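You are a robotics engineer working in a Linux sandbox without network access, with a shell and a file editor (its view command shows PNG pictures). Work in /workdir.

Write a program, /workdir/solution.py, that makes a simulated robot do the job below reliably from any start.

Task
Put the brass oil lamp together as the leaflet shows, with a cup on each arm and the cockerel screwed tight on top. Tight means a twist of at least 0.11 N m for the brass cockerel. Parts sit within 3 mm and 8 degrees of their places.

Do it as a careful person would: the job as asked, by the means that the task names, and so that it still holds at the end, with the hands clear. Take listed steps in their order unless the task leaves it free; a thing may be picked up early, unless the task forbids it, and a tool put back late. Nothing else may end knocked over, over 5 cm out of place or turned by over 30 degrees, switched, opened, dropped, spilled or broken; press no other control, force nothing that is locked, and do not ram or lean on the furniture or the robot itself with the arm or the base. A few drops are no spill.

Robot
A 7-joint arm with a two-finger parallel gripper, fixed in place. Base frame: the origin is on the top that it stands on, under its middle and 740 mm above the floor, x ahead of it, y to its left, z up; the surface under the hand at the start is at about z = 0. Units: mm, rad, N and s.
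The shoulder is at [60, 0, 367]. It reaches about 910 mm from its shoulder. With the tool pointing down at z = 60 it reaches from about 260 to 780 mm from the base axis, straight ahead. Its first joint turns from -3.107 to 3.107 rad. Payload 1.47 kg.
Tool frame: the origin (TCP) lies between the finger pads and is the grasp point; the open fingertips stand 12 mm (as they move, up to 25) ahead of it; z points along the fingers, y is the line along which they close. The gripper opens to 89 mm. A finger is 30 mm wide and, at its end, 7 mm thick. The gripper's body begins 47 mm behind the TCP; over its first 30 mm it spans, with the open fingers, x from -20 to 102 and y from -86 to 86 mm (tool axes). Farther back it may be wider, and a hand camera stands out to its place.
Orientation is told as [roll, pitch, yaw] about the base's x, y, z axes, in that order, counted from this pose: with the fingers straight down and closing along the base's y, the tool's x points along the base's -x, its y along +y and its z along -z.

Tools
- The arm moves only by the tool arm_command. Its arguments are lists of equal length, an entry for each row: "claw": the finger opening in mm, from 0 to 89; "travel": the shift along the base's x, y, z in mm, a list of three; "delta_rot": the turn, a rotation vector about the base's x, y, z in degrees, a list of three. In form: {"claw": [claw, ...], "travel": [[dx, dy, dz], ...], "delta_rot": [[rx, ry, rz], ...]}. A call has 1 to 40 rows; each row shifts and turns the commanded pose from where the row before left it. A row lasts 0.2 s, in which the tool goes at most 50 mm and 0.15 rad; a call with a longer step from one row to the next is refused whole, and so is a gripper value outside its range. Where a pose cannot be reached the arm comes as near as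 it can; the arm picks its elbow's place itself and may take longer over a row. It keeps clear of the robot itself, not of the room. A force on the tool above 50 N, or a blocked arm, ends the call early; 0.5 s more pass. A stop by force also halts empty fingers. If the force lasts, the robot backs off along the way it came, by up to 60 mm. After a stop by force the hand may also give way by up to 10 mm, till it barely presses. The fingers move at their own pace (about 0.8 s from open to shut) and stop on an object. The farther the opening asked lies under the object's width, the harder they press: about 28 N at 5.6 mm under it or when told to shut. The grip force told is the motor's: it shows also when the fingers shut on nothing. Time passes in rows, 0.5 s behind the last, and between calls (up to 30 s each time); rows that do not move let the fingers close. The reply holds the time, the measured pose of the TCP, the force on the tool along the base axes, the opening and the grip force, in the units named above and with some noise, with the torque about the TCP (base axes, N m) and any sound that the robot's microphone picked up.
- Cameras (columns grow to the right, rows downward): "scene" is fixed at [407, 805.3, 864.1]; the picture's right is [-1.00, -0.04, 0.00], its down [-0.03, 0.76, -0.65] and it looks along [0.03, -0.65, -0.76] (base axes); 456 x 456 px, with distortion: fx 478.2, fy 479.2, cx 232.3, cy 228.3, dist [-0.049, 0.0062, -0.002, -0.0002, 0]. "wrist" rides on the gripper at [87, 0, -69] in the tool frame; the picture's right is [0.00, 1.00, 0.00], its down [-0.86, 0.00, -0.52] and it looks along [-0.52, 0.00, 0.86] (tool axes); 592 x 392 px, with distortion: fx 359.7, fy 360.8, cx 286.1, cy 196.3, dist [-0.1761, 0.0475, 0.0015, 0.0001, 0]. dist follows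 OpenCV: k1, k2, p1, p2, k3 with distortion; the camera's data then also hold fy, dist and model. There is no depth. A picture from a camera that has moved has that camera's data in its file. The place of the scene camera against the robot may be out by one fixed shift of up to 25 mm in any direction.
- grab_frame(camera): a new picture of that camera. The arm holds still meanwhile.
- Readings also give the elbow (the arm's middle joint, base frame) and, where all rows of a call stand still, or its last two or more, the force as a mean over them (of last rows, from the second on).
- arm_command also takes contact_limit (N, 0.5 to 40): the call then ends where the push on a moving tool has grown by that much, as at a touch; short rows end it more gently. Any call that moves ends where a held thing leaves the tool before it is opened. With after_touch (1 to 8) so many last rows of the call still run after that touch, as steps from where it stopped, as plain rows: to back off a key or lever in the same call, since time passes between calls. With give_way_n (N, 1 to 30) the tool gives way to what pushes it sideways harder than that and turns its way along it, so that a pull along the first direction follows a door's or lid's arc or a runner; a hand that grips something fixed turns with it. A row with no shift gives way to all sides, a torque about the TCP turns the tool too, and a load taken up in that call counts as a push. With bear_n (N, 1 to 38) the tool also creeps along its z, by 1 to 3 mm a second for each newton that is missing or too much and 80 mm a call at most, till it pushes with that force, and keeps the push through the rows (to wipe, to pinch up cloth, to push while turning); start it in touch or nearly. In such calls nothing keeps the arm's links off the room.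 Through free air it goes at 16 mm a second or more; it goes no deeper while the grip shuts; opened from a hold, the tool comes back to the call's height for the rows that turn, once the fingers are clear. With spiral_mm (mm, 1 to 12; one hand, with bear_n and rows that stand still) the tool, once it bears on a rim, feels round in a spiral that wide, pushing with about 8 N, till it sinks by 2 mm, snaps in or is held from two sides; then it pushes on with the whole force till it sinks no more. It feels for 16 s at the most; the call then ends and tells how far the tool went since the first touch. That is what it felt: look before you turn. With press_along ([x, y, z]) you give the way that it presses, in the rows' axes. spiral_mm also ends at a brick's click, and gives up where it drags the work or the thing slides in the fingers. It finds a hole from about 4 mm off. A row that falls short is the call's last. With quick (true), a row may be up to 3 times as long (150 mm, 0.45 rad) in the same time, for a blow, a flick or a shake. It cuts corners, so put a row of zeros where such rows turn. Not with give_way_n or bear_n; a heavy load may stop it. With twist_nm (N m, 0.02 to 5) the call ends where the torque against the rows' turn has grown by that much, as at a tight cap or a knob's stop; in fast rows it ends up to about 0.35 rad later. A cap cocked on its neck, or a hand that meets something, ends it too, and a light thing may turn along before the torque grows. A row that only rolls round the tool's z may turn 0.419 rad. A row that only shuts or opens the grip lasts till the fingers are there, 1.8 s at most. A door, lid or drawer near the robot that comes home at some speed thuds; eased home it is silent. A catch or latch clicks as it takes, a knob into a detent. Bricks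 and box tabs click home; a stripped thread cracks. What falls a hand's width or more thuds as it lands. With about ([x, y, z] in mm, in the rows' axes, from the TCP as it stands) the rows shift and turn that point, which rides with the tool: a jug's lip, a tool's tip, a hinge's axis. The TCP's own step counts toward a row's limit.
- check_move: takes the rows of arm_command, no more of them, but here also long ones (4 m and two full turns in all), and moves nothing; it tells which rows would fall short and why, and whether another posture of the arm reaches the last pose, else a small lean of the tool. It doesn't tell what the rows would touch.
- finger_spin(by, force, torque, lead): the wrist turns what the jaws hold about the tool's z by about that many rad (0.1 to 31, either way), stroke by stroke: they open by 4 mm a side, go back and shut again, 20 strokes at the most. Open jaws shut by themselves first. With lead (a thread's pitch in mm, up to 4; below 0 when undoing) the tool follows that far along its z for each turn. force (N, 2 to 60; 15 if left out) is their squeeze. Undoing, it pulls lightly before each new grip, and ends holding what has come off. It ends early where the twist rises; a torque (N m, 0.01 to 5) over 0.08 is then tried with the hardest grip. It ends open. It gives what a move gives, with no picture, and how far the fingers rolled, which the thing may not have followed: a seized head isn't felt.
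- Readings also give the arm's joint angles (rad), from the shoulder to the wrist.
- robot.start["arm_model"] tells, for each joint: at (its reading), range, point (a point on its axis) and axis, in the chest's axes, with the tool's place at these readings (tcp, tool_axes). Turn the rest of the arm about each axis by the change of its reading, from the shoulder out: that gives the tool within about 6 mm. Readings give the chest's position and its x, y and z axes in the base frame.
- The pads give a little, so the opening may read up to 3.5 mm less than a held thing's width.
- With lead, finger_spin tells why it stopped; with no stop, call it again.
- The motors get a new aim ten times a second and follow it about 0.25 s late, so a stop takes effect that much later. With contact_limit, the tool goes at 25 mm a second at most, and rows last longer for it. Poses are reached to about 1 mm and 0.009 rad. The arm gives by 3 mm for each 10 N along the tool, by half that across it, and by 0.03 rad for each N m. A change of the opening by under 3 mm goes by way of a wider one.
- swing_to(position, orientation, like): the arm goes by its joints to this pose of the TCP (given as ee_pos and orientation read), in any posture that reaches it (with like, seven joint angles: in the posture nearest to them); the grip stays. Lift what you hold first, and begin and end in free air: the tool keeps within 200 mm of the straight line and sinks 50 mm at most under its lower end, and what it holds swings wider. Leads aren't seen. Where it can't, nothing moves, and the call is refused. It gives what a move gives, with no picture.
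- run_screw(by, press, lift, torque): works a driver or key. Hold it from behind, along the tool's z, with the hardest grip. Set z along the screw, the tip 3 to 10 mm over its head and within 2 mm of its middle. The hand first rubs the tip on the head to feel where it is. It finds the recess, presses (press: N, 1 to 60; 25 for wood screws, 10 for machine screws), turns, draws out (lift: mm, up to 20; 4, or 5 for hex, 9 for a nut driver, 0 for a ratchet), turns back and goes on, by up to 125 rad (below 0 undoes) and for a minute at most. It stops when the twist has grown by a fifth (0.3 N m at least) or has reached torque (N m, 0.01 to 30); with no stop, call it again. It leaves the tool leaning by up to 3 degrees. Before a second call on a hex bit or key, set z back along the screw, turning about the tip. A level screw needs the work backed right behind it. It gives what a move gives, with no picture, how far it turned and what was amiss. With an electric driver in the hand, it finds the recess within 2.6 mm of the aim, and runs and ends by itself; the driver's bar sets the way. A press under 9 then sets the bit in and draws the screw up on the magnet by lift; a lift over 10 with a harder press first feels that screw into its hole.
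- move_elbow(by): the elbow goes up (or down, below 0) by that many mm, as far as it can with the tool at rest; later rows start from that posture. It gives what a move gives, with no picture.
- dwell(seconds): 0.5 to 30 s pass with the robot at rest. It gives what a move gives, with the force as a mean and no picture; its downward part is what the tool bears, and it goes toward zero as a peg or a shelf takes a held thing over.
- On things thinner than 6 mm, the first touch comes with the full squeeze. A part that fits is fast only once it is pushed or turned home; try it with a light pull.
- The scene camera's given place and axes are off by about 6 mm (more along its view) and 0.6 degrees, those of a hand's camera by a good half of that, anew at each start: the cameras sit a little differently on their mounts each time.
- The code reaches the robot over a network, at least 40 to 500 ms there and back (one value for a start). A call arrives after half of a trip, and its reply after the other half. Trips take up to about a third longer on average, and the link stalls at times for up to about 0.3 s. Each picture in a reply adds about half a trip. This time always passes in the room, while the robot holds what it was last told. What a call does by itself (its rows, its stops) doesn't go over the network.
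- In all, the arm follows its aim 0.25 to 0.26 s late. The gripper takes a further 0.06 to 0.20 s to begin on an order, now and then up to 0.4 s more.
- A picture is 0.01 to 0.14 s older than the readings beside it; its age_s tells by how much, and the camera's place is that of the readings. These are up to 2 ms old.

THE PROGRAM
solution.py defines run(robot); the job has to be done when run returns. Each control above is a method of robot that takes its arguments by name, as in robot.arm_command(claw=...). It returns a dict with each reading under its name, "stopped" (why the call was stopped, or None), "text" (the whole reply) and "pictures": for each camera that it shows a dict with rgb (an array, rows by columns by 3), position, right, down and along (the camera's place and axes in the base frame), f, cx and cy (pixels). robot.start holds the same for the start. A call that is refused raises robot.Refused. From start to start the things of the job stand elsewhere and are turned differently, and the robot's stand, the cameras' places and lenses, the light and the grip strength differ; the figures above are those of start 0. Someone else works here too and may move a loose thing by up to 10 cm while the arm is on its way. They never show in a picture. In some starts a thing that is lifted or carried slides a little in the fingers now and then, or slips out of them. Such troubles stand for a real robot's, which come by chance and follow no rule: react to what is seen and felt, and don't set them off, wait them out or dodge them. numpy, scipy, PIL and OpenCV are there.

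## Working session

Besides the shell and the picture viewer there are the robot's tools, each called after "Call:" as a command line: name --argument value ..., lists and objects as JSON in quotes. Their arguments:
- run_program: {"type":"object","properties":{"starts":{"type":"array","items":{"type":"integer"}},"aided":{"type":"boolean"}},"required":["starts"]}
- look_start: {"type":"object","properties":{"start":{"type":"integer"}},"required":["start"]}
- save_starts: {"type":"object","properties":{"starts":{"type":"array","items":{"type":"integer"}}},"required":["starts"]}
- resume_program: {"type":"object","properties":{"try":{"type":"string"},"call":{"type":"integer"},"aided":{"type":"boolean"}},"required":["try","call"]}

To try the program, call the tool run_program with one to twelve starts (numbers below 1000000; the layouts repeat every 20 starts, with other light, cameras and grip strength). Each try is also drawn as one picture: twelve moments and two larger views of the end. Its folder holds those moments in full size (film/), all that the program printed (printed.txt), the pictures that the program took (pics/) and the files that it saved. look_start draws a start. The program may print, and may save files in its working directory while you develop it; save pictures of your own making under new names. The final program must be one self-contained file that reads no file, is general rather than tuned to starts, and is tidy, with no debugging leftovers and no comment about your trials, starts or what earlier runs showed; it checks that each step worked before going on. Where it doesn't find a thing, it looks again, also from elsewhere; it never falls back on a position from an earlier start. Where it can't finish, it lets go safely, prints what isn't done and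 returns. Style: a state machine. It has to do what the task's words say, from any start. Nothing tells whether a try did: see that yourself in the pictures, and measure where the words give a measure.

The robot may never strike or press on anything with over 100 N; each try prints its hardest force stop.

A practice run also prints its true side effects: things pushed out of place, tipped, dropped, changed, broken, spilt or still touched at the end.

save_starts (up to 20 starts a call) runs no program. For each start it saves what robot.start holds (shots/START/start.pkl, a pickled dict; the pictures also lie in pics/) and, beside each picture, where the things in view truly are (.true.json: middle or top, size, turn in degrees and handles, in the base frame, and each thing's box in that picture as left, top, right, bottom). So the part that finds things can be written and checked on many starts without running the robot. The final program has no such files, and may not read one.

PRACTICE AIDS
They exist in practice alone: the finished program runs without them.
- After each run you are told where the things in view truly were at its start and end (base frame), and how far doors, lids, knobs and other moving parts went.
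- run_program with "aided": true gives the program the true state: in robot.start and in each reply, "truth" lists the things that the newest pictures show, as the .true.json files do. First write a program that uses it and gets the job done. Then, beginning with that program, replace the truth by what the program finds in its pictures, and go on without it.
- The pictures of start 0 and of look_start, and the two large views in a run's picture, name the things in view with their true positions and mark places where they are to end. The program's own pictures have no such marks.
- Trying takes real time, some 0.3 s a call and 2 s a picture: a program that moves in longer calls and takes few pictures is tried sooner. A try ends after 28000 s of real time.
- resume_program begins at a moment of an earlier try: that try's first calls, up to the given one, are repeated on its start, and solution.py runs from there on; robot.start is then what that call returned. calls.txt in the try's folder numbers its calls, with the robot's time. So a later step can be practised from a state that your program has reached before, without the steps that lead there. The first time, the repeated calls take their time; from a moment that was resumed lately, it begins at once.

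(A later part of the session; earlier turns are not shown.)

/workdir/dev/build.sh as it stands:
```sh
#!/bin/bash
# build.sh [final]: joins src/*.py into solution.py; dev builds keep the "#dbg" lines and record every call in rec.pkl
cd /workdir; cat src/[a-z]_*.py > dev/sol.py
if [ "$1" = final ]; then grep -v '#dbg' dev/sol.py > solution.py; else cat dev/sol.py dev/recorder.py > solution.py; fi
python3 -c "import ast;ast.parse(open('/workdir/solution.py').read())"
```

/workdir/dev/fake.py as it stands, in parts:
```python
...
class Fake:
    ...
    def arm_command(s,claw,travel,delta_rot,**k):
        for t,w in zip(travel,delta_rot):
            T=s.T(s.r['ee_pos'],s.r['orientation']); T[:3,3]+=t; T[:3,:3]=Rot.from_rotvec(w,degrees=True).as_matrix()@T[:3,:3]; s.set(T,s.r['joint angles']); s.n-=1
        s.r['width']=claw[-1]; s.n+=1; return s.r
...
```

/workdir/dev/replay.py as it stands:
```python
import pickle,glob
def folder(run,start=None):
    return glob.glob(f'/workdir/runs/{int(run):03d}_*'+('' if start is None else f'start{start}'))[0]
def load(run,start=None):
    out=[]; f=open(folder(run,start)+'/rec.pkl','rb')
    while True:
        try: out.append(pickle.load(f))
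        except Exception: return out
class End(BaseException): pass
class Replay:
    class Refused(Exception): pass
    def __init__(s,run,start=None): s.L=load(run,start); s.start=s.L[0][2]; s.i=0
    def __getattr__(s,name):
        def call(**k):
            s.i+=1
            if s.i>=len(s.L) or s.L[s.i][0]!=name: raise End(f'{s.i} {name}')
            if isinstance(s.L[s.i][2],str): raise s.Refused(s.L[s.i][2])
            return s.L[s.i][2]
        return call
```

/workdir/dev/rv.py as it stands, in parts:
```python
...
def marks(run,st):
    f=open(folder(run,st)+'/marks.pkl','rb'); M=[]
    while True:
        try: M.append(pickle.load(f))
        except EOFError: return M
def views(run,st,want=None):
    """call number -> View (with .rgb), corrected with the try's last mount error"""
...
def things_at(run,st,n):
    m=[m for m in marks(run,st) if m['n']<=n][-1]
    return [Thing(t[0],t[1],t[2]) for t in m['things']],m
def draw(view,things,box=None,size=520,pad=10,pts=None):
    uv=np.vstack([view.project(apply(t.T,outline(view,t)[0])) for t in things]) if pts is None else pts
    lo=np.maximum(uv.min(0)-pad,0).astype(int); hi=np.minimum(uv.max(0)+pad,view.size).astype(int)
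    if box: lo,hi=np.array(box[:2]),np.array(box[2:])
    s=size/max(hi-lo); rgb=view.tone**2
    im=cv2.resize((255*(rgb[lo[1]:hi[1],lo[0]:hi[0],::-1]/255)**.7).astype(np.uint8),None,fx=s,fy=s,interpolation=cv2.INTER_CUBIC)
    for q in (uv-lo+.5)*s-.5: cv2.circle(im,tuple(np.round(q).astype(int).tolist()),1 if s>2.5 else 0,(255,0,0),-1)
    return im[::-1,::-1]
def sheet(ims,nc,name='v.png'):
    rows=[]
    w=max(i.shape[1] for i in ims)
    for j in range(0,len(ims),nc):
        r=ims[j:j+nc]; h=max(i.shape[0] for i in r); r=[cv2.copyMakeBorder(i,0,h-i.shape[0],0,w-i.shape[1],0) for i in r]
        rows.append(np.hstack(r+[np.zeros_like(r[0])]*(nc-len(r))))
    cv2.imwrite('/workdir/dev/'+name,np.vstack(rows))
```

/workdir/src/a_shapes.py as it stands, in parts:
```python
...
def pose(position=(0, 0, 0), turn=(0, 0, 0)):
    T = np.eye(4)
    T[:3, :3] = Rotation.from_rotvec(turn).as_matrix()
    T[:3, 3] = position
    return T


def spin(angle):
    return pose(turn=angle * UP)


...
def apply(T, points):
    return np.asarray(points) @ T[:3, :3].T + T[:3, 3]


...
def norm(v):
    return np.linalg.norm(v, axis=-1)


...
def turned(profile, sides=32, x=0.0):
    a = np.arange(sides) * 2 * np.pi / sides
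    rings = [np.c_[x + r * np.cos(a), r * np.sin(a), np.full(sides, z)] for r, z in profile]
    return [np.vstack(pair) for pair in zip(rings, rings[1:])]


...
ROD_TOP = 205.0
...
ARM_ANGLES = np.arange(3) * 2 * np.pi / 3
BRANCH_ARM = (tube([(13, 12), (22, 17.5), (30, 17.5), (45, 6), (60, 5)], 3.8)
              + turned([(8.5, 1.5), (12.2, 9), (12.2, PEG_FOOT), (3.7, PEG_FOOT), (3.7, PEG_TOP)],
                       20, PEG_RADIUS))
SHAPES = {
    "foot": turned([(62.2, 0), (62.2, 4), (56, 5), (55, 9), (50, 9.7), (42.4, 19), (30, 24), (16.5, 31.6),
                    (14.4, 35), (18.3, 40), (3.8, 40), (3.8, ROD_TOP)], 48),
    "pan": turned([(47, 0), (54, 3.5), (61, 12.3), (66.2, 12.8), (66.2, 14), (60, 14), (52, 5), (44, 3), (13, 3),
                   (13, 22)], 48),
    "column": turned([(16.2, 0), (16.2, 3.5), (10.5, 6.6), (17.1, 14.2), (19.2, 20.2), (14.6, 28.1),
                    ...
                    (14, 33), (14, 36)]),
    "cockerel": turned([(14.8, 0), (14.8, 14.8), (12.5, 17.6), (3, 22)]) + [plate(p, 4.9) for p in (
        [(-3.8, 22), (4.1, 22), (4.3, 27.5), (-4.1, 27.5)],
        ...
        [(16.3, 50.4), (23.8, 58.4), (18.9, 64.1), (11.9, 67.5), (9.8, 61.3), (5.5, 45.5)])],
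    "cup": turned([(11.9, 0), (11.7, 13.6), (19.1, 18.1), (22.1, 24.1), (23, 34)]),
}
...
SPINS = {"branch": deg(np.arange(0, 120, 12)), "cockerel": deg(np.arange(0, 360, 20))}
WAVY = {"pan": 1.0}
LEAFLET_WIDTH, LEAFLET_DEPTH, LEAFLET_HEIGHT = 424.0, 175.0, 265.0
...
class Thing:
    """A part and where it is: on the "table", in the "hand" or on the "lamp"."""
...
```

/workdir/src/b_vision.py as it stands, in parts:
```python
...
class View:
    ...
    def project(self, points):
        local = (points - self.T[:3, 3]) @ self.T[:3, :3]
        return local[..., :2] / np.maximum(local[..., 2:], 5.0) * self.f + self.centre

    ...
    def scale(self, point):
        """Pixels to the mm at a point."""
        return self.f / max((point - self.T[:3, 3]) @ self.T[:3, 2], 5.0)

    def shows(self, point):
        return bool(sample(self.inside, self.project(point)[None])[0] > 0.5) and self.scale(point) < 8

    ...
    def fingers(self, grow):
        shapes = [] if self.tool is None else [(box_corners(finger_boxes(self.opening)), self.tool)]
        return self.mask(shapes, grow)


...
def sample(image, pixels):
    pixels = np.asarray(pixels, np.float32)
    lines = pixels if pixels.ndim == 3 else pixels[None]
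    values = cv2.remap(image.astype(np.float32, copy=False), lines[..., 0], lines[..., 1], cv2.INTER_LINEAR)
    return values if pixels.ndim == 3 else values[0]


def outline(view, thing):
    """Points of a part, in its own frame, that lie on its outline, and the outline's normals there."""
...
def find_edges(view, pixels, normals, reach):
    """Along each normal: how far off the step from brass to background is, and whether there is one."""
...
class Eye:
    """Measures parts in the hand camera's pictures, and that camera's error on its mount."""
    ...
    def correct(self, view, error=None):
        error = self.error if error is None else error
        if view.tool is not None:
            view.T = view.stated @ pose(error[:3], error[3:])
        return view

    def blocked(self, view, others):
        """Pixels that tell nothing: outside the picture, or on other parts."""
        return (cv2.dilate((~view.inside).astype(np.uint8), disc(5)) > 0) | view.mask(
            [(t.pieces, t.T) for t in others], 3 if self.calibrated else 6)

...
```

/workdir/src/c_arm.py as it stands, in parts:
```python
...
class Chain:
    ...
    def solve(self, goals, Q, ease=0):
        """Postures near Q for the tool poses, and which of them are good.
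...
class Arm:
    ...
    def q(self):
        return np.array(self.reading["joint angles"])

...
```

Call:
run_program --starts '[3,0,18]'

```text
start 3: the program ran to its end; ended at 543 s after 280 calls; force stops 0; side effects: none; picture: runs/009_start3/film.png
truly, at the start (base frame, mm): lamp foot middle [301.0, -336.0, 102.0], turned -170.0 degrees; drip pan middle [298.0, -143.0, 11.0], turned -135.0 degrees; tall column middle [109.0, -268.0, 33.0], turned -176.0 degrees; three-armed branch middle [330.0, -628.0, 13.0], turned 166.0 degrees; oil cup middle [232.0, -481.0, 17.0], turned 1.0 degrees; oil cup middle [111.0, -148.0, 17.0], turned 79.0 degrees; oil cup middle [215.0, -2.0, 17.0], turned 164.0 degrees; round bead middle [177.0, -556.0, 18.0], turned 158.0 degrees; brass cockerel middle [154.0, -658.0, 34.0], turned -126.0 degrees
truly, at the end (base frame, mm): lamp foot middle [300.0, -336.0, 102.0], turned -170.0 degrees; drip pan middle [299.0, -336.0, 51.0], turned -95.0 degrees; tall column middle [300.0, -337.0, 95.0], turned -176.0 degrees; three-armed branch middle [313.0, -345.0, 141.0], turned -125.0 degrees; oil cup middle [232.0, -481.0, 17.0], turned 1.0 degrees; oil cup middle [111.0, -148.0, 17.0], turned 79.0 degrees; oil cup middle [215.0, -2.0, 17.0], turned 164.0 degrees; round bead middle [300.0, -337.0, 172.0], turned 143.0 degrees; brass cockerel middle [301.0, -335.0, 224.0], turned -121.0 degrees; leaflet middle [532.0, -329.0, 133.0], turned -90.0 degrees
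The pan slipped from the fingers.
The pan is not where it was; looking for it.
PICK: no clear way

start 0: the program ran to its end; ended at 593 s after 338 calls; force stops 0; side effects: none; picture: runs/009_start0/film.png
truly, at the start (base frame, mm): lamp foot middle [400.0, 88.0, 102.0], turned 104.0 degrees; drip pan middle [523.0, 231.0, 11.0], turned 47.0 degrees; tall column middle [601.0, 126.0, 33.0], turned 163.0 degrees; three-armed branch middle [251.0, -61.0, 13.0], turned -41.0 degrees; oil cup middle [697.0, 349.0, 17.0], turned 46.0 degrees; oil cup middle [527.0, 13.0, 17.0], turned -149.0 degrees; oil cup middle [353.0, 331.0, 17.0], turned 155.0 degrees; round bead middle [287.0, -232.0, 18.0], turned -165.0 degrees; brass cockerel middle [282.0, 173.0, 34.0], turned 57.0 degrees; leaflet middle [614.0, -100.0, 133.0], turned -135.0 degrees
truly, at the end (base frame, mm): lamp foot middle [399.0, 88.0, 102.0], turned 104.0 degrees; drip pan middle [400.0, 88.0, 51.0], turned 72.0 degrees; tall column middle [400.0, 88.0, 95.0], turned 117.0 degrees; three-armed branch middle [415.0, 87.0, 141.0], turned -95.0 degrees; oil cup middle [462.0, 82.0, 155.0], turned 121.0 degrees; oil cup middle [362.0, 35.0, 155.0], turned -135.0 degrees; oil cup middle [371.0, 146.0, 155.0], turned 124.0 degrees; round bead middle [399.0, 88.0, 172.0], turned -106.0 degrees; brass cockerel middle [398.0, 88.0, 224.0], turned 18.0 degrees; leaflet middle [614.0, -100.0, 133.0], turned -135.0 degrees
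The column is not where it was; looking for it.

start 18: the program ran to its end; ended at 107 s after 47 calls; force stops 0; side effects: lamp pan is still touched; picture: runs/009_start18/film.png
truly, at the start (base frame, mm): lamp foot middle [591.0, -188.0, 102.0], turned 12.0 degrees; drip pan middle [332.0, -246.0, 11.0], turned 107.0 degrees; tall column middle [220.0, -385.0, 33.0], turned -66.0 degrees; three-armed branch middle [139.0, -264.0, 13.0], turned -10.0 degrees; oil cup middle [847.0, -277.0, 17.0], turned 101.0 degrees; oil cup middle [731.0, -311.0, 17.0], turned 167.0 degrees; oil cup middle [735.0, -191.0, 17.0], turned -144.0 degrees; round bead middle [435.0, -79.0, 18.0], turned 108.0 degrees; brass cockerel middle [311.0, -19.0, 34.0], turned 79.0 degrees; leaflet middle [496.0, -480.0, 133.0], turned 172.0 degrees
truly, at the end (base frame, mm): lamp foot middle [591.0, -188.0, 102.0], turned 12.0 degrees; drip pan middle [590.0, -190.0, 215.0], turned -176.0 degrees; tall column middle [220.0, -385.0, 33.0], turned -66.0 degrees; three-armed branch middle [139.0, -264.0, 13.0], turned -10.0 degrees; oil cup middle [847.0, -277.0, 17.0], turned 101.0 degrees; oil cup middle [731.0, -311.0, 17.0], turned 167.0 degrees; oil cup middle [735.0, -191.0, 17.0], turned -144.0 degrees; round bead middle [435.0, -79.0, 18.0], turned 108.0 degrees; brass cockerel middle [311.0, -19.0, 34.0], turned 79.0 degrees; leaflet middle [496.0, -480.0, 133.0], turned 172.0 degrees
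```

```bash
cd /workdir/dev && grep -v guess ../runs/009_start18/log.txt | tail -n +6 | cut -c1-130; echo; awk '/MEASURE cockerel/{f=1} f' ../runs/009_start0/log.txt | cut -c1-150 | head -90
```

```text
[24] CHOOSE  59.4
[24] MEASURE pan 59.4
[28] [0.7] [ 332.98 -247.43    0.23]
[28] PICK pan 76.9
[30]   sees pan [0.79] [811.] [1.09 1.27 1.5 ]
[30] [ 333.62 -246.9     0.4 ] tilt 39.99999999999999 heading -181.8266653648116
[32] None [ 0.45 -0.79 -0.85]
[33]   sees pan [0.57] [599.] [-0.13  0.07  0.38]
[34] width 25.0 28.1 [-1.2, -0.1, -0.5]
[37] in hand 25.0 [0. 0. 0.] 0.0 0.72
[37] CARRY pan 89.8
[39] over [ 589.91 -188.14   40.  ] 25.0 -105.12122921930683
[40] in hand 25.0 [0. 0. 0.] 0.0 0.46
[40]   sees foot [0.86] [170.] [-0.01  0.09 -1.05]
[40] LOWER pan 96.6
[42] at tip [ -0.48  -0.03 169.83] [0.2, -0.5, -2.3]
[43] stopped in row 6:  [  0.92   0.07 162.83] [0.0, 1.2, -2.5] [0.02, 0.02, 0.0]
[44] stopped in row 3:  [  0.42   0.37 162.73] [-0.3, 1.9, -2.4] [0.05, -0.02, -0.02]
[45] stopped in row 3:  [  0.52  -0.23 163.23] [-0.4, 0.9, -1.9] [0.05, 0.0, -0.03]
[46] stopped in row 3:  [  0.52  -0.03 163.13] [0.1, 1.0, -2.5] [0.06, 0.02, 0.03]

[162] MEASURE cockerel 288.3
[168] [0.74] [282.66 174.57   0.1 ]
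[168] PICK cockerel 297.7
[170]   sees cockerel [0.83] [222.] [-0.61 -0.33 -1.54]
[170] [282.56 174.61  -0.22] tilt -0.0 heading -123.62310713313688
[172] None [0.24 0.09 0.66]
[173]   sees cockerel [0.79] [254.] [-0.84 -1.2  -1.6 ]
[174] width 29.0 27.8 [0.2, -0.1, 0.1]
[177] in hand 29.0 [0. 0. 0.] 0.0 0.7
[177] CARRY cockerel 311.0
[179] over [399.17  88.33 190.  ] 29.0 -120.32056401528502
[180] in hand 29.0 [0. 0. 0.] 0.0 0.66
[180]   sees foot [0.73] [961.] [0.24 0.39 1.07]
[180] LOWER cockerel 316.3
[182] at tip [-0.38  0.11 19.64] [0.1, -0.3, -2.0]
[183] stopped in row 6:  [ 0.72 -0.29 13.04] [-0.1, -0.6, -1.0] [-0.01, -0.02, 0.03]
[184] SCREW cockerel 321.5
[185] None [ 0.02 -0.19  7.24] 3.148194826648486 [-1.7, -0.1, 2.6] [0.0, 0.01, 0.0] 2.243 325.7
[189] regrip 28.7 [0.22 0.21 7.24] [0.2, -0.1, -0.7] [-0.01, 0.0, 0.02]
[190] None [ 0.12 -0.29  6.54] 3.1451856989817615 [-1.6, 0.7, 3.5] [0.01, -0.01, 0.01] 2.087 337.3
[194] regrip 28.8 [ 0.12 -0.09  5.34] [1.2, -0.2, -1.1] [0.01, -0.04, 0.0]
[195] None [ 0.12 -0.29  4.44] 3.15020163332199 [-1.8, -0.7, 5.8] [0.1, 0.11, 0.0] 1.763 348.3
[199] regrip 28.7 [-0.08 -0.29  4.04] [0.7, -1.0, 0.4] [0.01, -0.05, 0.0]
[200] None [0.22 0.01 3.54] 3.1422024102269055 [-2.4, -0.6, 5.7] [-0.02, 0.01, 0.01] 1.522 359.9
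[204] regrip 28.8 [-0.18 -0.39  3.34] [0.6, 0.0, 0.0] [-0.01, 0.01, -0.04]
[205] None [ 0.42 -0.09  2.64] 3.1431934070821868 [-2.1, 1.1, 4.7] [-0.03, 0.03, 0.01] 1.452 371.3
[209] regrip 28.3 [ 0.12 -0.29  2.44] [0.9, -0.8, -0.4] [-0.05, 0.0, 0.03]
[210] None [ 0.32 -0.29  1.64] 3.140166082174628 [-1.9, 0.1, 5.1] [-0.02, 0.05, 0.03] 1.421 382.5
[214] regrip 28.3 [ 0.32 -0.09  1.34] [1.3, -1.2, -0.1] [0.06, 0.03, -0.01]
[215] None [ 0.22 -0.29  0.64] 3.1381828886952507 [-0.5, -0.3, 4.9] [0.04, 0.05, -0.03] 1.407 393.9
[219] regrip 28.5 [ 0.02 -0.39  0.44] [-1.0, 0.4, 1.0] [0.0, 0.0, -0.02]
[220] None [ 0.12  0.21 -0.46] 3.14319087637252 [-1.4, -1.3, 5.0] [0.01, 0.06, 0.03] 1.407 405.5
[224] regrip 28.1 [-0.28 -0.09 -0.36] [1.0, -0.4, -0.3] [-0.01, -0.01, -0.03]
[225] None [ 0.32  0.01 -0.86] 3.1431997301084302 [-1.4, -0.9, 5.0] [-0.09, -0.17, -0.02] 1.396 416.9
[229] regrip 28.2 [-0.08 -0.29 -1.36] [1.3, -0.5, -0.5] [0.11, 0.06, -0.02]
[230] None [ 0.32  0.41 -2.36] 3.143196730148105 [-1.2, 1.1, 5.2] [-0.17, 0.04, 0.03] 1.401 428.9
[234] regrip 28.2 [ 0.02  0.01 -2.66] [-0.3, 0.0, 0.7] [0.03, -0.15, -0.06]
[235] None [ 0.32  0.01 -3.06] 3.140187029621121 [-0.8, 0.1, 5.9] [-0.01, 0.25, 0.03] 1.398 440.3
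[239] regrip 28.6 [ 0.22  0.21 -3.16] [1.1, -0.4, 0.6] [-0.16, -0.16, 0.04]
[240] None [ 0.02 -0.49 -3.76] 3.138183213150203 [-2.8, 0.6, 5.6] [-0.2, -0.05, 0.02] 1.398 452.7
[244] regrip 28.7 [ 0.12  0.01 -3.76] [0.1, -0.5, -0.1] [0.04, 0.03, 0.0]
[245] stopped in row 6: the torque grew by the amount asked; the commanded pose is now the measured one [ 0.32 -0.09 -3.86] 0.7410109935456188 [-0.8, 
[245] clock: 461.5
ee_pos: [399.4, 88.3, 213.9]
orientation: [0.005, -0.003, -2.843]
ft_force: [-0.8, 0.5, -0.1]
ft_torque: [-0.17, -0.09, 0.04]
width: 28.4
grip_force: 27.7
joint angles: [-1.292, -1.454, 1.297, 2.499, 1.276, 1.637, -0.976]
elbow: [26.6, 290.4, 414.4]
joints allow a turn about the tool's z of: [4.014, -2.793]
chest position: [-0.1, -0.0, 366.8]
chest axes: [[1.0, 0.0, 0.0], [0.0, 1.0, 0.0], [0.0, 0.0, 1.0]]
stopped in row 6: the torque grew by the amount asked; the commanded pose is now the measured one
[246] [-0.3, 0.0, -0.1] [0.08, -0.07, 0.0]
[246] RELEASE cockerel 463.1
[249] VERIFY cockerel 468.2
[254] foot (array([0.75]), array([155.])) [399.13  88.43   0.12] [-0.04  0.1   0.12]
[254] cockerel (array([0.69]), array([396.])) [  0.07   0.38 189.07] [-0.17 -1.69 -2.84]
[254] branch (array([0.9]), array([557.])) [ -0.65  -0.31 127.61] [ 0.14  0.01 -0.06]
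[254] CHOOSE cockerel 475.3
[254] MEASURE cup 475.3
[258] [0.88] [352.48 331.08   0.11]
[258] PICK cup 482.0
[260]   sees cup [0.96] [218.] [ 0.63 -0.9  -1.2 ]
[260] [352.49 331.03  -0.05] tilt 15.000000000000002 heading -53.74483970509575
[262] None [-0.26 -0.37  0.86]
[263]   sees cup [0.99] [273.] [ 0.25 -0.73 -0.2 ]
[264] width 45.5 27.4 [-0.6, -1.2, 3.0]
[267] in hand 45.5 [0. 0. 0.] 0.0 0.63
[267] CARRY cup 492.5
[269] over [371.7  146.24 137.65] 45.5 -89.64127479231067
[270] in hand 45.5 [0. 0. 0.] 0.0 0.73
[270]   sees foot [0.79] [695.] [-0.47  1.28  0.8 ]
[270] LOWER cup 497.7
[272] at tip [-0.17  0.2  16.21] [-0.1, -1.6, -0.2]
[273] None [0.43 0.5  4.01] [0.3, -0.3, -1.1] [0.01, 0.01, -0.03]
[274] stopped in row 6:  [-0.27  0.    0.21] [-0.6, 0.6, 0.1] [0.02, 0.0, 0.01]
[275] RELEASE cup 505.6
[278] VERIFY cup 510.2
[282] foot (array([0.78]), array([156.])) [400.58  89.48   0.22] [1.45 1.05 0.22]
[282] cup (array([0.89]), array([155.])) [-29.21  56.07 138.08] [ 0.35  0.21 -3.52]
[282] branch (array([0.78]), array([412.])) [ -2.06  -1.57 127.62] [-0.4   0.06 -0.1 ]
[282] CHOOSE cup 514.3
[282] MEASURE cup 514.3
[286] [0.86] [697.27 348.66  -0.2 ]
[286] PICK cup 522.2
[288]   sees cup [0.92] [221.] [ 0.45  0.38 -0.69]
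[288] [697.4  348.63  -0.24] tilt 14.999999999999998 heading 76.86337744282824
```

View /workdir/runs/009_start0/film.png

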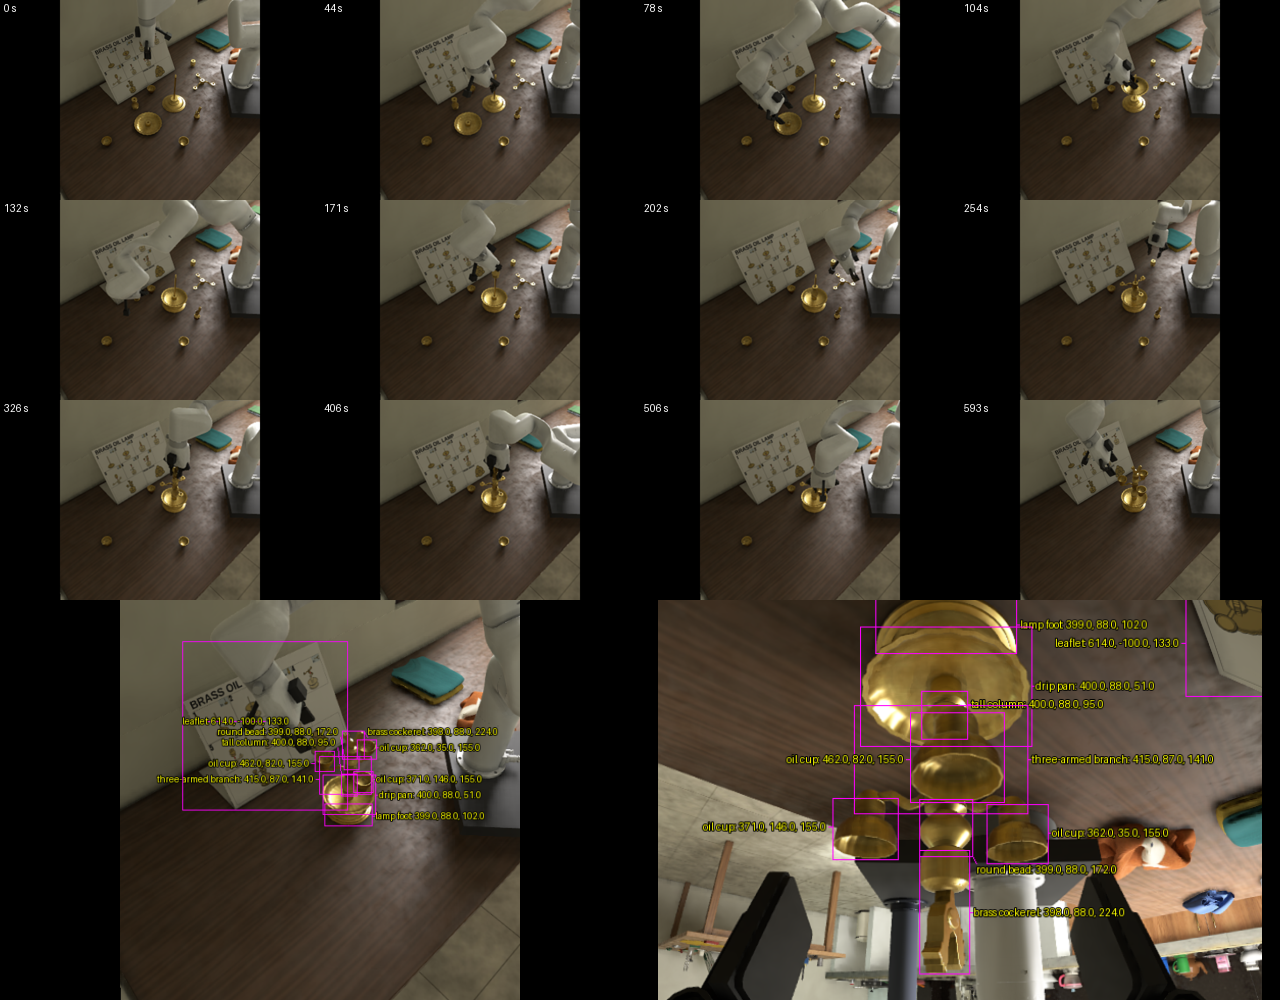

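```bash
cd /workdir/dev && grep -v guess ../runs/009_start3/log.txt | grep -E "SLIP|in hand|MEASURE|TROUB|SEARCH|foot \(|RECOV|stopped in row . ?: the tor" | cut -c1-130; grep -E "^\[2[34]\] \[" ../runs/009_start18/log.txt; cat > t4.py <<'EOF'
from rv import *
V,eye=views(9,18); th,m=things_at(9,18,28); pan=[t for t in th if t.kind=='pan'][0]; foot=[t for t in th if t.kind=='foot'][0]
print(list(V))
ims=[draw(V[i],[pan],size=520,pad=25) for i in (26,28,30)]+[draw(V[i],[foot],size=400) for i in list(V)[6:10]]
sheet(ims,3)
EOF
python3 t4.py
```

```text
[24] MEASURE pan 49.6
[36] SLIPPED [ 306.2 -147.5   82. ]
[36] SEARCH  79.6
[44] MEASURE pan 98.4
[57] in hand 26.0 [-0.  0.  0.] 0.0 0.62
[60] in hand 26.0 [-0.  0.  0.] 0.0 0.64
[75] foot (array([0.77]), array([351.])) [ 300.17 -335.98   -0.34] [-0.45 -0.34 -0.34]
[75] MEASURE column 155.9
[88] in hand 27.6 [-0.  0.  0.] 0.0 0.58
[91] in hand 27.6 [-0.  0.  0.] 0.0 0.54
[107] foot (array([0.84]), array([274.])) [ 299.73 -334.92   -0.15] [-0.45  1.06 -0.15]
[107] MEASURE branch 214.9
[120] in hand 27.2 [0. 0. 0.] 0.0 0.62
[123] in hand 26.8 [-1.   0.  -0.2] 1.3 0.34
[138] foot (array([0.7]), array([243.])) [ 300.45 -335.57   -0.34] [ 0.72 -0.65 -0.34]
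[138] MEASURE bead 267.0
[151] in hand 30.0 [ 0. -0.  0.] 0.0 0.64
[154] in hand 30.0 [ 0. -0.  0.] 0.0 0.54
[167] foot (array([0.63]), array([170.])) [ 299.81 -335.2    -0.65] [-0.64  0.37 -0.65]
[167] MEASURE cockerel 312.3
[180] in hand 28.8 [  0.65   0.01 -10.62] 4.7 0.29
[182] in hand 28.8 [  0.85   0.01 -10.72] 4.8 0.28
[267] stopped in row 3: the torque grew by the amount asked; the commanded pose is now the measured one [ 0.33  0.27 -2.4 ] 0.2780
stopped in row 3: the torque grew by the amount asked; the commanded pose is now the measured one
[275] foot (array([0.66]), array([139.])) [ 299.89 -335.71   -0.21] [ 0.08 -0.51 -0.21]
[275] MEASURE cup 530.1
[280] TROUBLE no clear way
[280] RECOVER cup 542.5
[24] [-2.58 -1.07 -6.73 -0.17 -0.22  0.15] pan [ 331.14 -246.52]; foot [ 589.91 -188.14]; column [ 219.49 -385.88]; cup [ 730.36 -311.32]; cup [ 845.98 -277.07]; bead [434.54 -78.77]; cup [ 734.13 -191.27]; cockerel [310.67 -17.71]; branch [ 135.82 -280.8 ]
[3, 5, 7, 9, 11, 13, 15, 19, 22, 24, 26, 28, 30, 33, 35, 37, 40, 47]
```

View /workdir/dev/v.png

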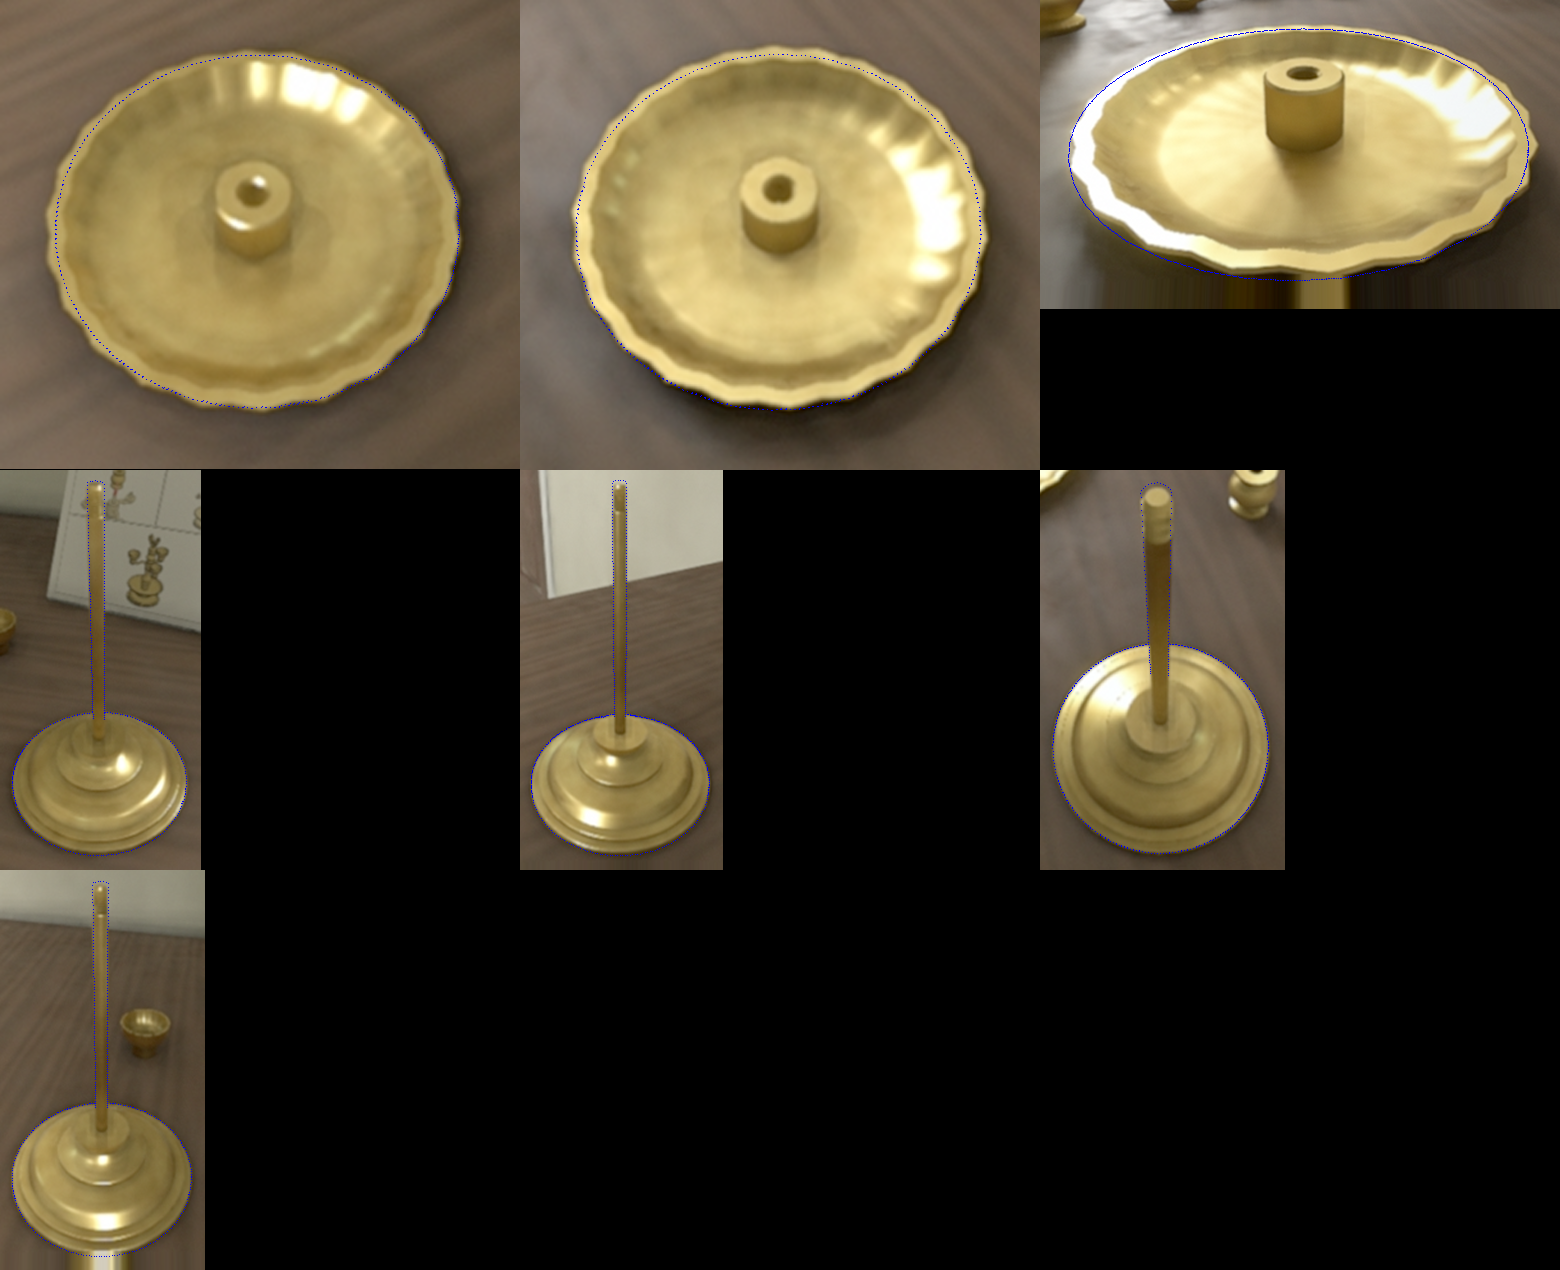

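```bash
cd /workdir/dev && cat > t4.py <<'EOF'
from rv import *
V,eye=views(9,3,(118,120,123,178,180,182)); ims=[]
for n,ids,kind,box in ((120,(118,123),'branch',(40,90,670,400)),(180,(178,180),'cockerel',(230,170,480,440))):
    th,m=things_at(9,3,n); t=[t for t in th if t.kind==kind][0]; g=m['first'][0]
    for i in ids:
        v=V[i]; t.T=v.tool@(g if i==ids[0] else things_at(9,3,i)[1]['grip']); ims.append(draw(v,[t],box=box,size=760 if kind=='branch' else 480))
sheet(ims,2)
EOF
python3 t4.py; grep -A12 "PICK cockerel" ../runs/009_start3/log.txt | cut -c1-150
```

```text
[171] PICK cockerel 319.1
[173]   sees cockerel [0.89] [229.] [-0.42 -0.5  -0.41]
[173] [ 153.16 -659.35    0.12] tilt -0.0 heading -124.75411841466385
[175] None [ 0.74 -0.35 -0.74]
[176]   sees cockerel [0.99] [260.] [-0.24 -0.52 -0.1 ]
[177] width 28.8 27.6 [-1.5, 0.5, 0.7]
[180] in hand 28.8 [  0.65   0.01 -10.62] 4.7 0.29
[180] CARRY cockerel 333.2
[181] over [ 299.81 -335.2   190.  ] 28.8 -104.79398072942756
[182] in hand 28.8 [  0.85   0.01 -10.72] 4.8 0.28
[182]   sees foot [0.75] [993.] [-0.05  1.09  1.83]
[182] LOWER cockerel 337.7
[186] at tip [ 0.43 -0.03 20.5 ] [0.2, 0.2, -1.8]
```

View /workdir/dev/v.png

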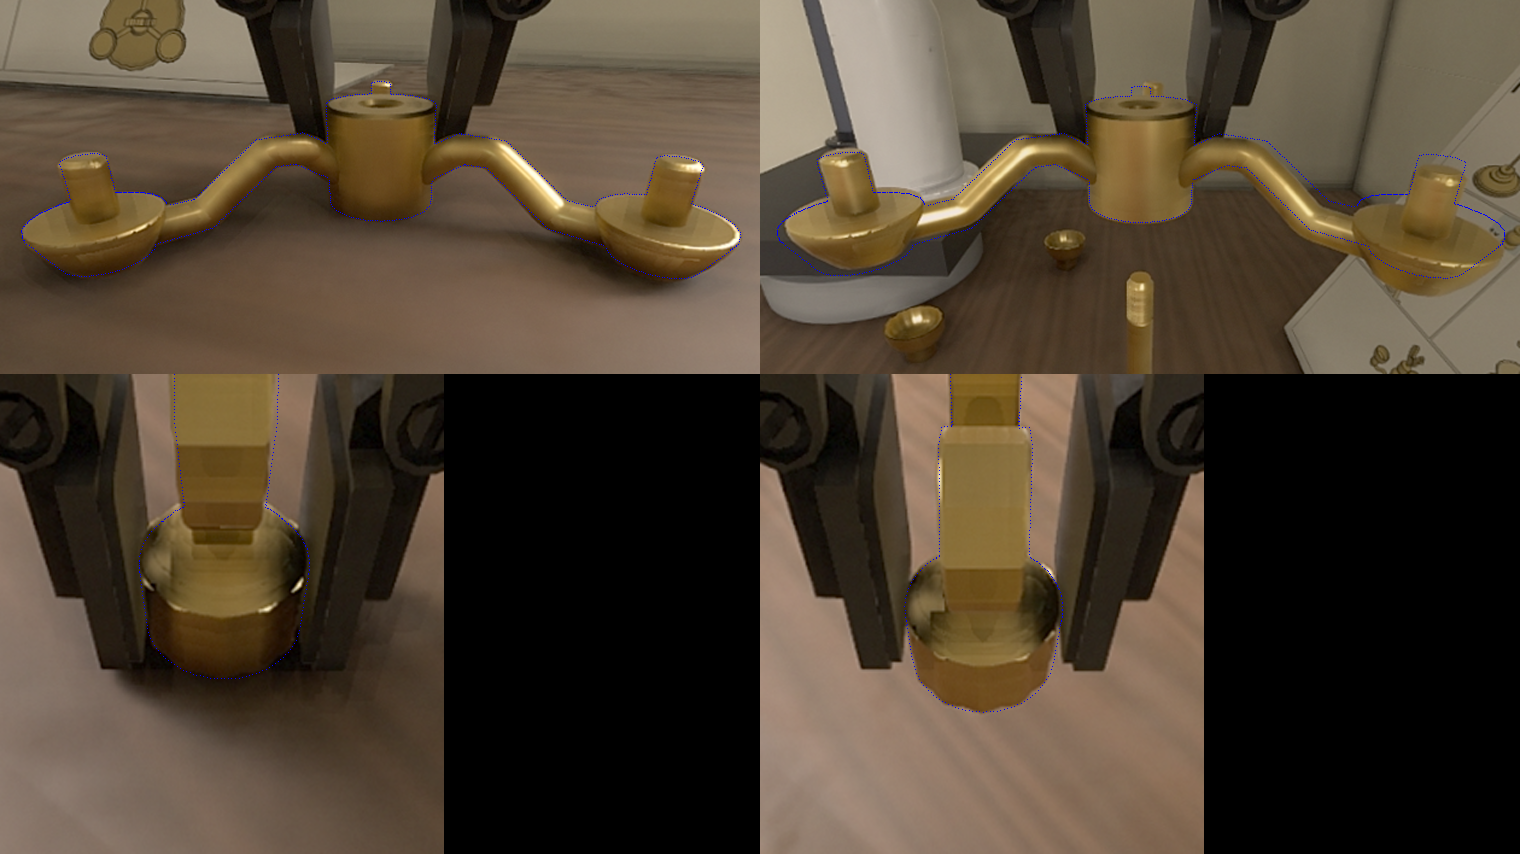

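```bash
cd /workdir/dev && cat > shape2.py <<'EOF'
# joint fit of profiles, part places and camera mount errors from recorded tries
from rv import *
import sys
P0=dict(
foot=[(62.2,0),(62.2,4),(56,5),(55,9),(50,9.7),(42.4,19),(30,24),(16.5,31.6),(14.4,35),(18.3,40),(3.8,40),(3.8,202.5),(2.5,205)],
pan=[(47,0),(54,3.5),(61,12.3),(67.5,12.8),(67.5,14),(60,14),(52,5),(44,3),(13,3),(13,22)],
column=[(16.2,0),(16.2,3.5),(10.5,6.6),(17.1,14.2),(19.2,20.2),(14.6,28.1),(10.8,35.4),(8.6,51.6),(13.4,55),(9.7,58.1),(14,62),(14,66)],
bead=[(14.1,0),(14.1,2.5),(8.8,5.9),(15.2,12.6),(16.9,17),(14.6,23.9),(8.4,29.7),(14,33),(14,36)],
cup=[(11.9,0),(11.7,13.6),(19.1,18.1),(22.1,24.1),(23,34)])
P={k:np.array(v,float) for k,v in P0.items()}
tries=eval(sys.argv[1]); obs=[]; X=[]; M=[]
for ti,(run,st) in enumerate(tries):
    MK=marks(run,st); V,eye=views(run,st); M.append(eye.error.copy())
    first=[m for m in MK if m['state']=='CHOOSE'][0]; th=[Thing(*t[:3]) for t in first['things']]
    idx={}
    for t in th: X.append([t.kind,t.T.copy()]); idx[id(t)]=len(X)-1
    for i,v in V.items():
        if i<=first['n']:
            for t in th:
                if v.shows(t.middle) and v.scale(t.middle)>0.9: obs.append((ti,v,idx[id(t)],eye.blocked(v,[o for o in th if o is not t])|v.fingers(5)))
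    for a,b,c in zip(MK,MK[1:],MK[2:]):
        if a['state']=='MEASURE' and b['state']=='PICK' and c['state']=='CARRY':
            th2=[Thing(*t[:3]) for t in b['things']]; p=th2[b['part']]; H=c['extra']['home']
            near=[j for j in idx.values() if X[j][0]==p.kind and norm(X[j][1][:3,3]-H[:3,3])<3]
            if not near: X.append([p.kind,H.copy()])
            for i in [i for i in V if a['n']<i<c['n']][:4]: obs.append((ti,V[i],near[0] if near else len(X)-1,eye.blocked(V[i],[o for o in th2 if o is not p])|V[i].fingers(5)))
M=np.array(M); print(len(obs))
def pieces(k): return turned(list(P[k]),48 if k in('foot','pan') else 32) if k in P else SHAPES[k]
off0={}; n=6*len(M)+3*len(X)
for k in P: off0[k]=n; n+=P[k].size
for it,reach in enumerate((2.5,2,1.5,1.5)):
    rows=[]
    for ti,v,j,blk in obs:
        k,T=X[j]; e=Eye(); e.error=M[ti]; e.correct(v); t=Thing(k,T,pieces=pieces(k)); pts,nr=outline(v,t)
        if len(pts)<10: continue
        px=v.project(apply(T,pts)); u=sample(blk,px)==0
        if u.sum()<10: continue
        pts,nr,px=pts[u],nr[u],px[u]; sc=v.scale(t.middle); off,ok=find_edges(v,px,nr,max(2.5,reach*sc)+WAVY.get(k,0)*sc)
        if ok.sum()<10: continue
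        pts,nr,px,off=pts[ok],nr[ok],px[ok],off[ok]; J=np.zeros((len(pts),n)); f=lambda W:((v.project(W)-px)*nr).sum(1)/1e-4
        W=apply(T,pts)
        for a in range(6): e.correct(v,M[ti]+1e-4*np.eye(6)[a]); J[:,6*ti+a]=f(W)
        e.correct(v); b=6*len(M)+3*j
        J[:,b]=f(W+[1e-4,0,0]); J[:,b+1]=f(W+[0,1e-4,0]); J[:,b+2]=f(apply(T@spin(1e-4),pts))
        if k in P:
            r=norm(pts[:,:2]); rz=np.c_[r,pts[:,2]]; A,B=P[k][:-1],P[k][1:]
            s=(((rz[:,None]-A)*(B-A)).sum(2)/((B-A)**2).sum(1)).clip(0,1); seg=norm(rz[:,None]-A-s[...,None]*(B-A)).argmin(1); s=s[np.arange(len(r)),seg]
            dr=f(apply(T,pts+1e-4*pts*[1,1,0]/r[:,None])); dz=f(W+[0,0,1e-4]); a=np.arange(len(r))
            for g,w in((seg,1-s),(seg+1,s)): J[a,off0[k]+2*g]+=w*dr; J[a,off0[k]+2*g+1]+=w*dz
        rows.append((J,-off,np.full(len(off),0.6+WAVY.get(k,0)*sc),np.full(len(off),min(1,100/len(off)))))
    J,r,noise,w0=(np.concatenate(c) for c in zip(*rows))
    pr=np.r_[np.tile([1/5**2]*3+[1/.008**2]*3,len(M)),np.tile([.01,.01,10],len(X)),np.concatenate([np.array([(1,400 if z in(0,205,36,66,34,22,40) else 1) for _,z in v]).ravel() for v in P0.values()])*3]
    x0=np.r_[M.ravel(),np.zeros(3*len(X)),np.concatenate([(P[k]-P0[k]).ravel() for k in P])]; d=np.zeros(n)
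    for _ in range(6):
        w=w0/noise**2/(1+((r+J@d)/noise)**2); d=-np.linalg.solve(J.T@(J*w[:,None])+np.diag(pr),J.T@(w*r)+pr*x0)
    M+=d[:M.size].reshape(-1,6)
    for j,x in enumerate(X): q=d[M.size+3*j:][:3]; x[1]=pose((q[0],q[1],0))@x[1]@spin(q[2])
    for k in P: P[k]+=d[off0[k]:off0[k]+P[k].size].reshape(-1,2)
    print(len(r),np.median(abs(r+J@d)))
print(M*[1,1,1,57,57,57]); print([(k,T[:2,3].round(1).tolist()) for k,T in X])
for k in P: print(k,[tuple(a) for a in P[k].round(1).tolist()])
EOF
python3 shape2.py "[(9,0),(9,3),(9,18)]"; grep -hE "^\[2[34]\] \[" ../runs/009_start{0,3}/log.txt | cut -c1-60
```

```text
97
31566 0.548400227553807
32126 0.5413546295070628
32673 0.5379277330521326
34953 0.5592755464588729
[[ 3.44 -1.24 -1.25 -0.03  0.    0.12]
 [ 0.32  0.75  3.45 -0.37 -0.02 -0.42]
 [-2.56 -1.17 -6.71 -0.21 -0.22  0.16]]
[('foot', [399.9, 88.2]), ('pan', [523.2, 230.9]), ('cup', [526.4, 12.8]), ('cup', [352.7, 331.0]), ('cup', [697.1, 348.5]), ('column', [600.6, 125.2]), ('cockerel', [282.6, 174.4]), ('bead', [286.6, -232.7]), ('branch', [240.2, -73.9]), ('column', [600.9, 69.2]), ('foot', [300.6, -335.6]), ('pan', [297.6, -143.2]), ('column', [109.6, -267.8]), ('bead', [177.0, -556.1]), ('cockerel', [153.0, -659.6]), ('cup', [111.3, -147.0]), ('cup', [232.3, -480.0]), ('cup', [214.2, -2.0]), ('branch', [334.0, -612.4]), ('pan', [332.6, -246.2]), ('foot', [590.1, -188.1]), ('column', [219.5, -385.9]), ('cup', [730.1, -311.2]), ('cup', [845.4, -277.0]), ('bead', [434.7, -79.0]), ('cup', [734.2, -191.3]), ('cockerel', [310.7, -17.7]), ('branch', [135.8, -280.8])]
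foot [(62.0, -0.0), (62.3, 3.4), (56.1, 5.0), (55.5, 9.3), (50.0, 9.7), (42.8, 19.4), (30.0, 24.0), (16.5, 31.6), (14.4, 35.0), (18.2, 40.0), (3.8, 40.0), (3.8, 202.5), (2.5, 205.0)]
pan [(47.0, -0.0), (55.1, 3.5), (61.3, 12.1), (68.2, 14.2), (68.2, 14.3), (60.0, 14.0), (52.0, 5.0), (44.0, 3.0), (13.0, 3.0), (12.8, 22.0)]
column [(16.2, -0.0), (16.3, 3.5), (10.5, 6.6), (18.1, 15.6), (19.0, 20.6), (16.2, 27.7), (11.1, 35.4), (8.8, 52.0), (13.4, 54.8), (9.8, 58.2), (14.1, 62.1), (14.2, 66.0)]
bead [(14.0, -0.0), (14.2, 2.6), (8.8, 5.9), (15.2, 13.0), (17.0, 17.6), (15.6, 22.0), (8.2, 29.3), (13.9, 33.3), (14.2, 36.0)]
cup [(11.9, -0.0), (11.8, 13.6), (18.8, 18.3), (21.7, 23.9), (23.1, 34.0)]
[23] [ 3.1  -1.21 -0.74  0.03  0.04  0.17] foot [399.8   88.
[24] [ 0.27  0.47  3.43 -0.41 -0.   -0.49] foot [ 300.63 -33
```

```bash
cd /workdir && python3 - <<'EOF'
p='/workdir/src/a_shapes.py'; s=open(p).read()
a=s.index('    "foot": turned('); b=s.index('    "cockerel": turned(')
s=s[:a]+'''    "foot": turned([(62.1, 0), (62.3, 3.5), (56, 5), (55.4, 9.3), (50, 9.7), (42.8, 19.4), (30, 24), (16.5, 31.6),
                    (14.4, 35), (18.2, 40), (3.8, 40), (3.8, 202.5), (2.5, ROD_TOP)], 48),
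    "pan": turned([(47, 0), (55, 3.5), (61.3, 12.1), (68.1, 13.4), (68.1, 14.3), (60, 14), (52, 5), (44, 3), (13, 3),
                   (13, 22)], 48),
    "column": turned([(16.2, 0), (16.3, 3.5), (10.5, 6.6), (18, 15.5), (19, 20.6), (16.1, 27.7), (11.1, 35.4),
                      (8.8, 52), (13.4, 54.8), (9.8, 58.2), (14.1, 62), (14.1, 66)]),
    "branch": turned([(13.7, 0), (13.7, 26)]) + [apply(spin(a), p) for a in ARM_ANGLES for p in BRANCH_ARM],
    "bead": turned([(14.1, 0), (14.1, 2.6), (8.8, 5.9), (15.2, 13), (17, 17.6), (15.6, 22), (8.3, 29.4), (14, 33.3),
                    (14.1, 36)]),
'''+s[b:]
s=s.replace("turned([(11.9, 0), (11.7, 13.6), (19.1, 18.1), (22.1, 24.1), (23, 34)])","turned([(11.9, 0), (11.8, 13.6), (18.8, 18.3), (21.7, 23.9), (23.1, 34)])")
s=s.replace('WAVY = {"pan": 1.0}','WAVY = {"pan": 1.3}')
open(p,'w').write(s)
EOF
dev/build.sh; cat > solution.py <<'EOF'
def run(robot):
    def show(tag,r): print(tag,r['clock'],r['ee_pos'],r['orientation'],r['ft_force'],r['ft_torque'],r['stopped'],[l for l in r['text'].split('\n') if ':' not in l or l.split(':')[0] not in ('clock','ee_pos','orientation','ft_force','ft_torque','width','grip_force','joint angles','elbow','chest position','chest axes','stopped') and 'joints allow' not in l])
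    z=[[0,0,0]]
    show('start',robot.dwell(seconds=1))
    show('spiral',robot.arm_command(claw=[0]*3,travel=z*3,delta_rot=z*3,bear_n=6,spiral_mm=4,press_along=[0,0,-1]))
    show('dwell',robot.dwell(seconds=1))
    show('give',robot.arm_command(claw=[0]*20,travel=[[0,0,-3]]*20,delta_rot=z*20,give_way_n=1.5,contact_limit=7))
    show('dwell',robot.dwell(seconds=1))
EOF
sed -n '44,47p' runs/009_start18/calls.txt; sed -n '243,246p' runs/009_start0/calls.txt
```

```text
44 103.9 s arm_command
45 105.2 s arm_command
46 106.4 s arm_command
47 106.7 s grab_frame
243 458.7 s swing_to
244 459.9 s arm_command
245 461.5 s arm_command
246 463.1 s dwell
```

Call:
resume_program --try "009_start18" --call 46

```text
start 18: the program ran to its end; ended at 129 s after 5 calls; force stops 0; side effects: lamp pan is still touched; picture: runs/010_start18/film.png
truly, at the start (base frame, mm): lamp foot middle [591.0, -188.0, 102.0], turned 12.0 degrees; drip pan middle [332.0, -246.0, 11.0], turned 107.0 degrees; tall column middle [220.0, -385.0, 33.0], turned -66.0 degrees; three-armed branch middle [139.0, -264.0, 13.0], turned -10.0 degrees; oil cup middle [847.0, -277.0, 17.0], turned 101.0 degrees; oil cup middle [731.0, -311.0, 17.0], turned 167.0 degrees; oil cup middle [735.0, -191.0, 17.0], turned -144.0 degrees; round bead middle [435.0, -79.0, 18.0], turned 108.0 degrees; brass cockerel middle [311.0, -19.0, 34.0], turned 79.0 degrees; leaflet middle [496.0, -480.0, 133.0], turned 172.0 degrees
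truly, at the end (base frame, mm): lamp foot middle [591.0, -188.0, 102.0], turned 12.0 degrees; drip pan middle [590.0, -188.0, 62.0], turned -177.0 degrees; tall column middle [220.0, -385.0, 33.0], turned -66.0 degrees; three-armed branch middle [139.0, -264.0, 13.0], turned -10.0 degrees; oil cup middle [847.0, -277.0, 17.0], turned 101.0 degrees; oil cup middle [731.0, -311.0, 17.0], turned 167.0 degrees; oil cup middle [735.0, -191.0, 17.0], turned -144.0 degrees; round bead middle [435.0, -79.0, 18.0], turned 108.0 degrees; brass cockerel middle [311.0, -19.0, 34.0], turned 79.0 degrees; leaflet middle [496.0, -480.0, 133.0], turned 172.0 degrees
start 107.7 [592.5, -178.8, 225.2] [0.007, -0.704, -1.843] [0.2, 0.3, -2.8] [0.05, -0.04, -0.02] None ['mean force: [0.82, 0.88, -2.71]']
spiral 120.4 [592.7, -178.7, 144.9] [0.007, -0.704, -1.842] [-0.2, -0.1, -2.7] [0.05, -0.01, -0.02] None ['mean force: [0.46, 0.52, -2.63]']
dwell 122.1 [592.7, -178.7, 144.9] [0.007, -0.704, -1.842] [-0.2, 1.0, -2.2] [0.03, -0.02, -0.02] None ['mean force: [0.39, 0.44, -2.83]']
give 126.9 [592.5, -178.8, 85.3] [0.007, -0.704, -1.843] [-0.1, 0.6, -3.0] [0.02, -0.06, -0.01] None []
dwell 128.6 [592.4, -178.8, 85.4] [0.007, -0.704, -1.843] [1.4, -0.4, -2.9] [0.05, -0.01, 0.02] None ['mean force: [0.73, 0.5, -2.64]']
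```

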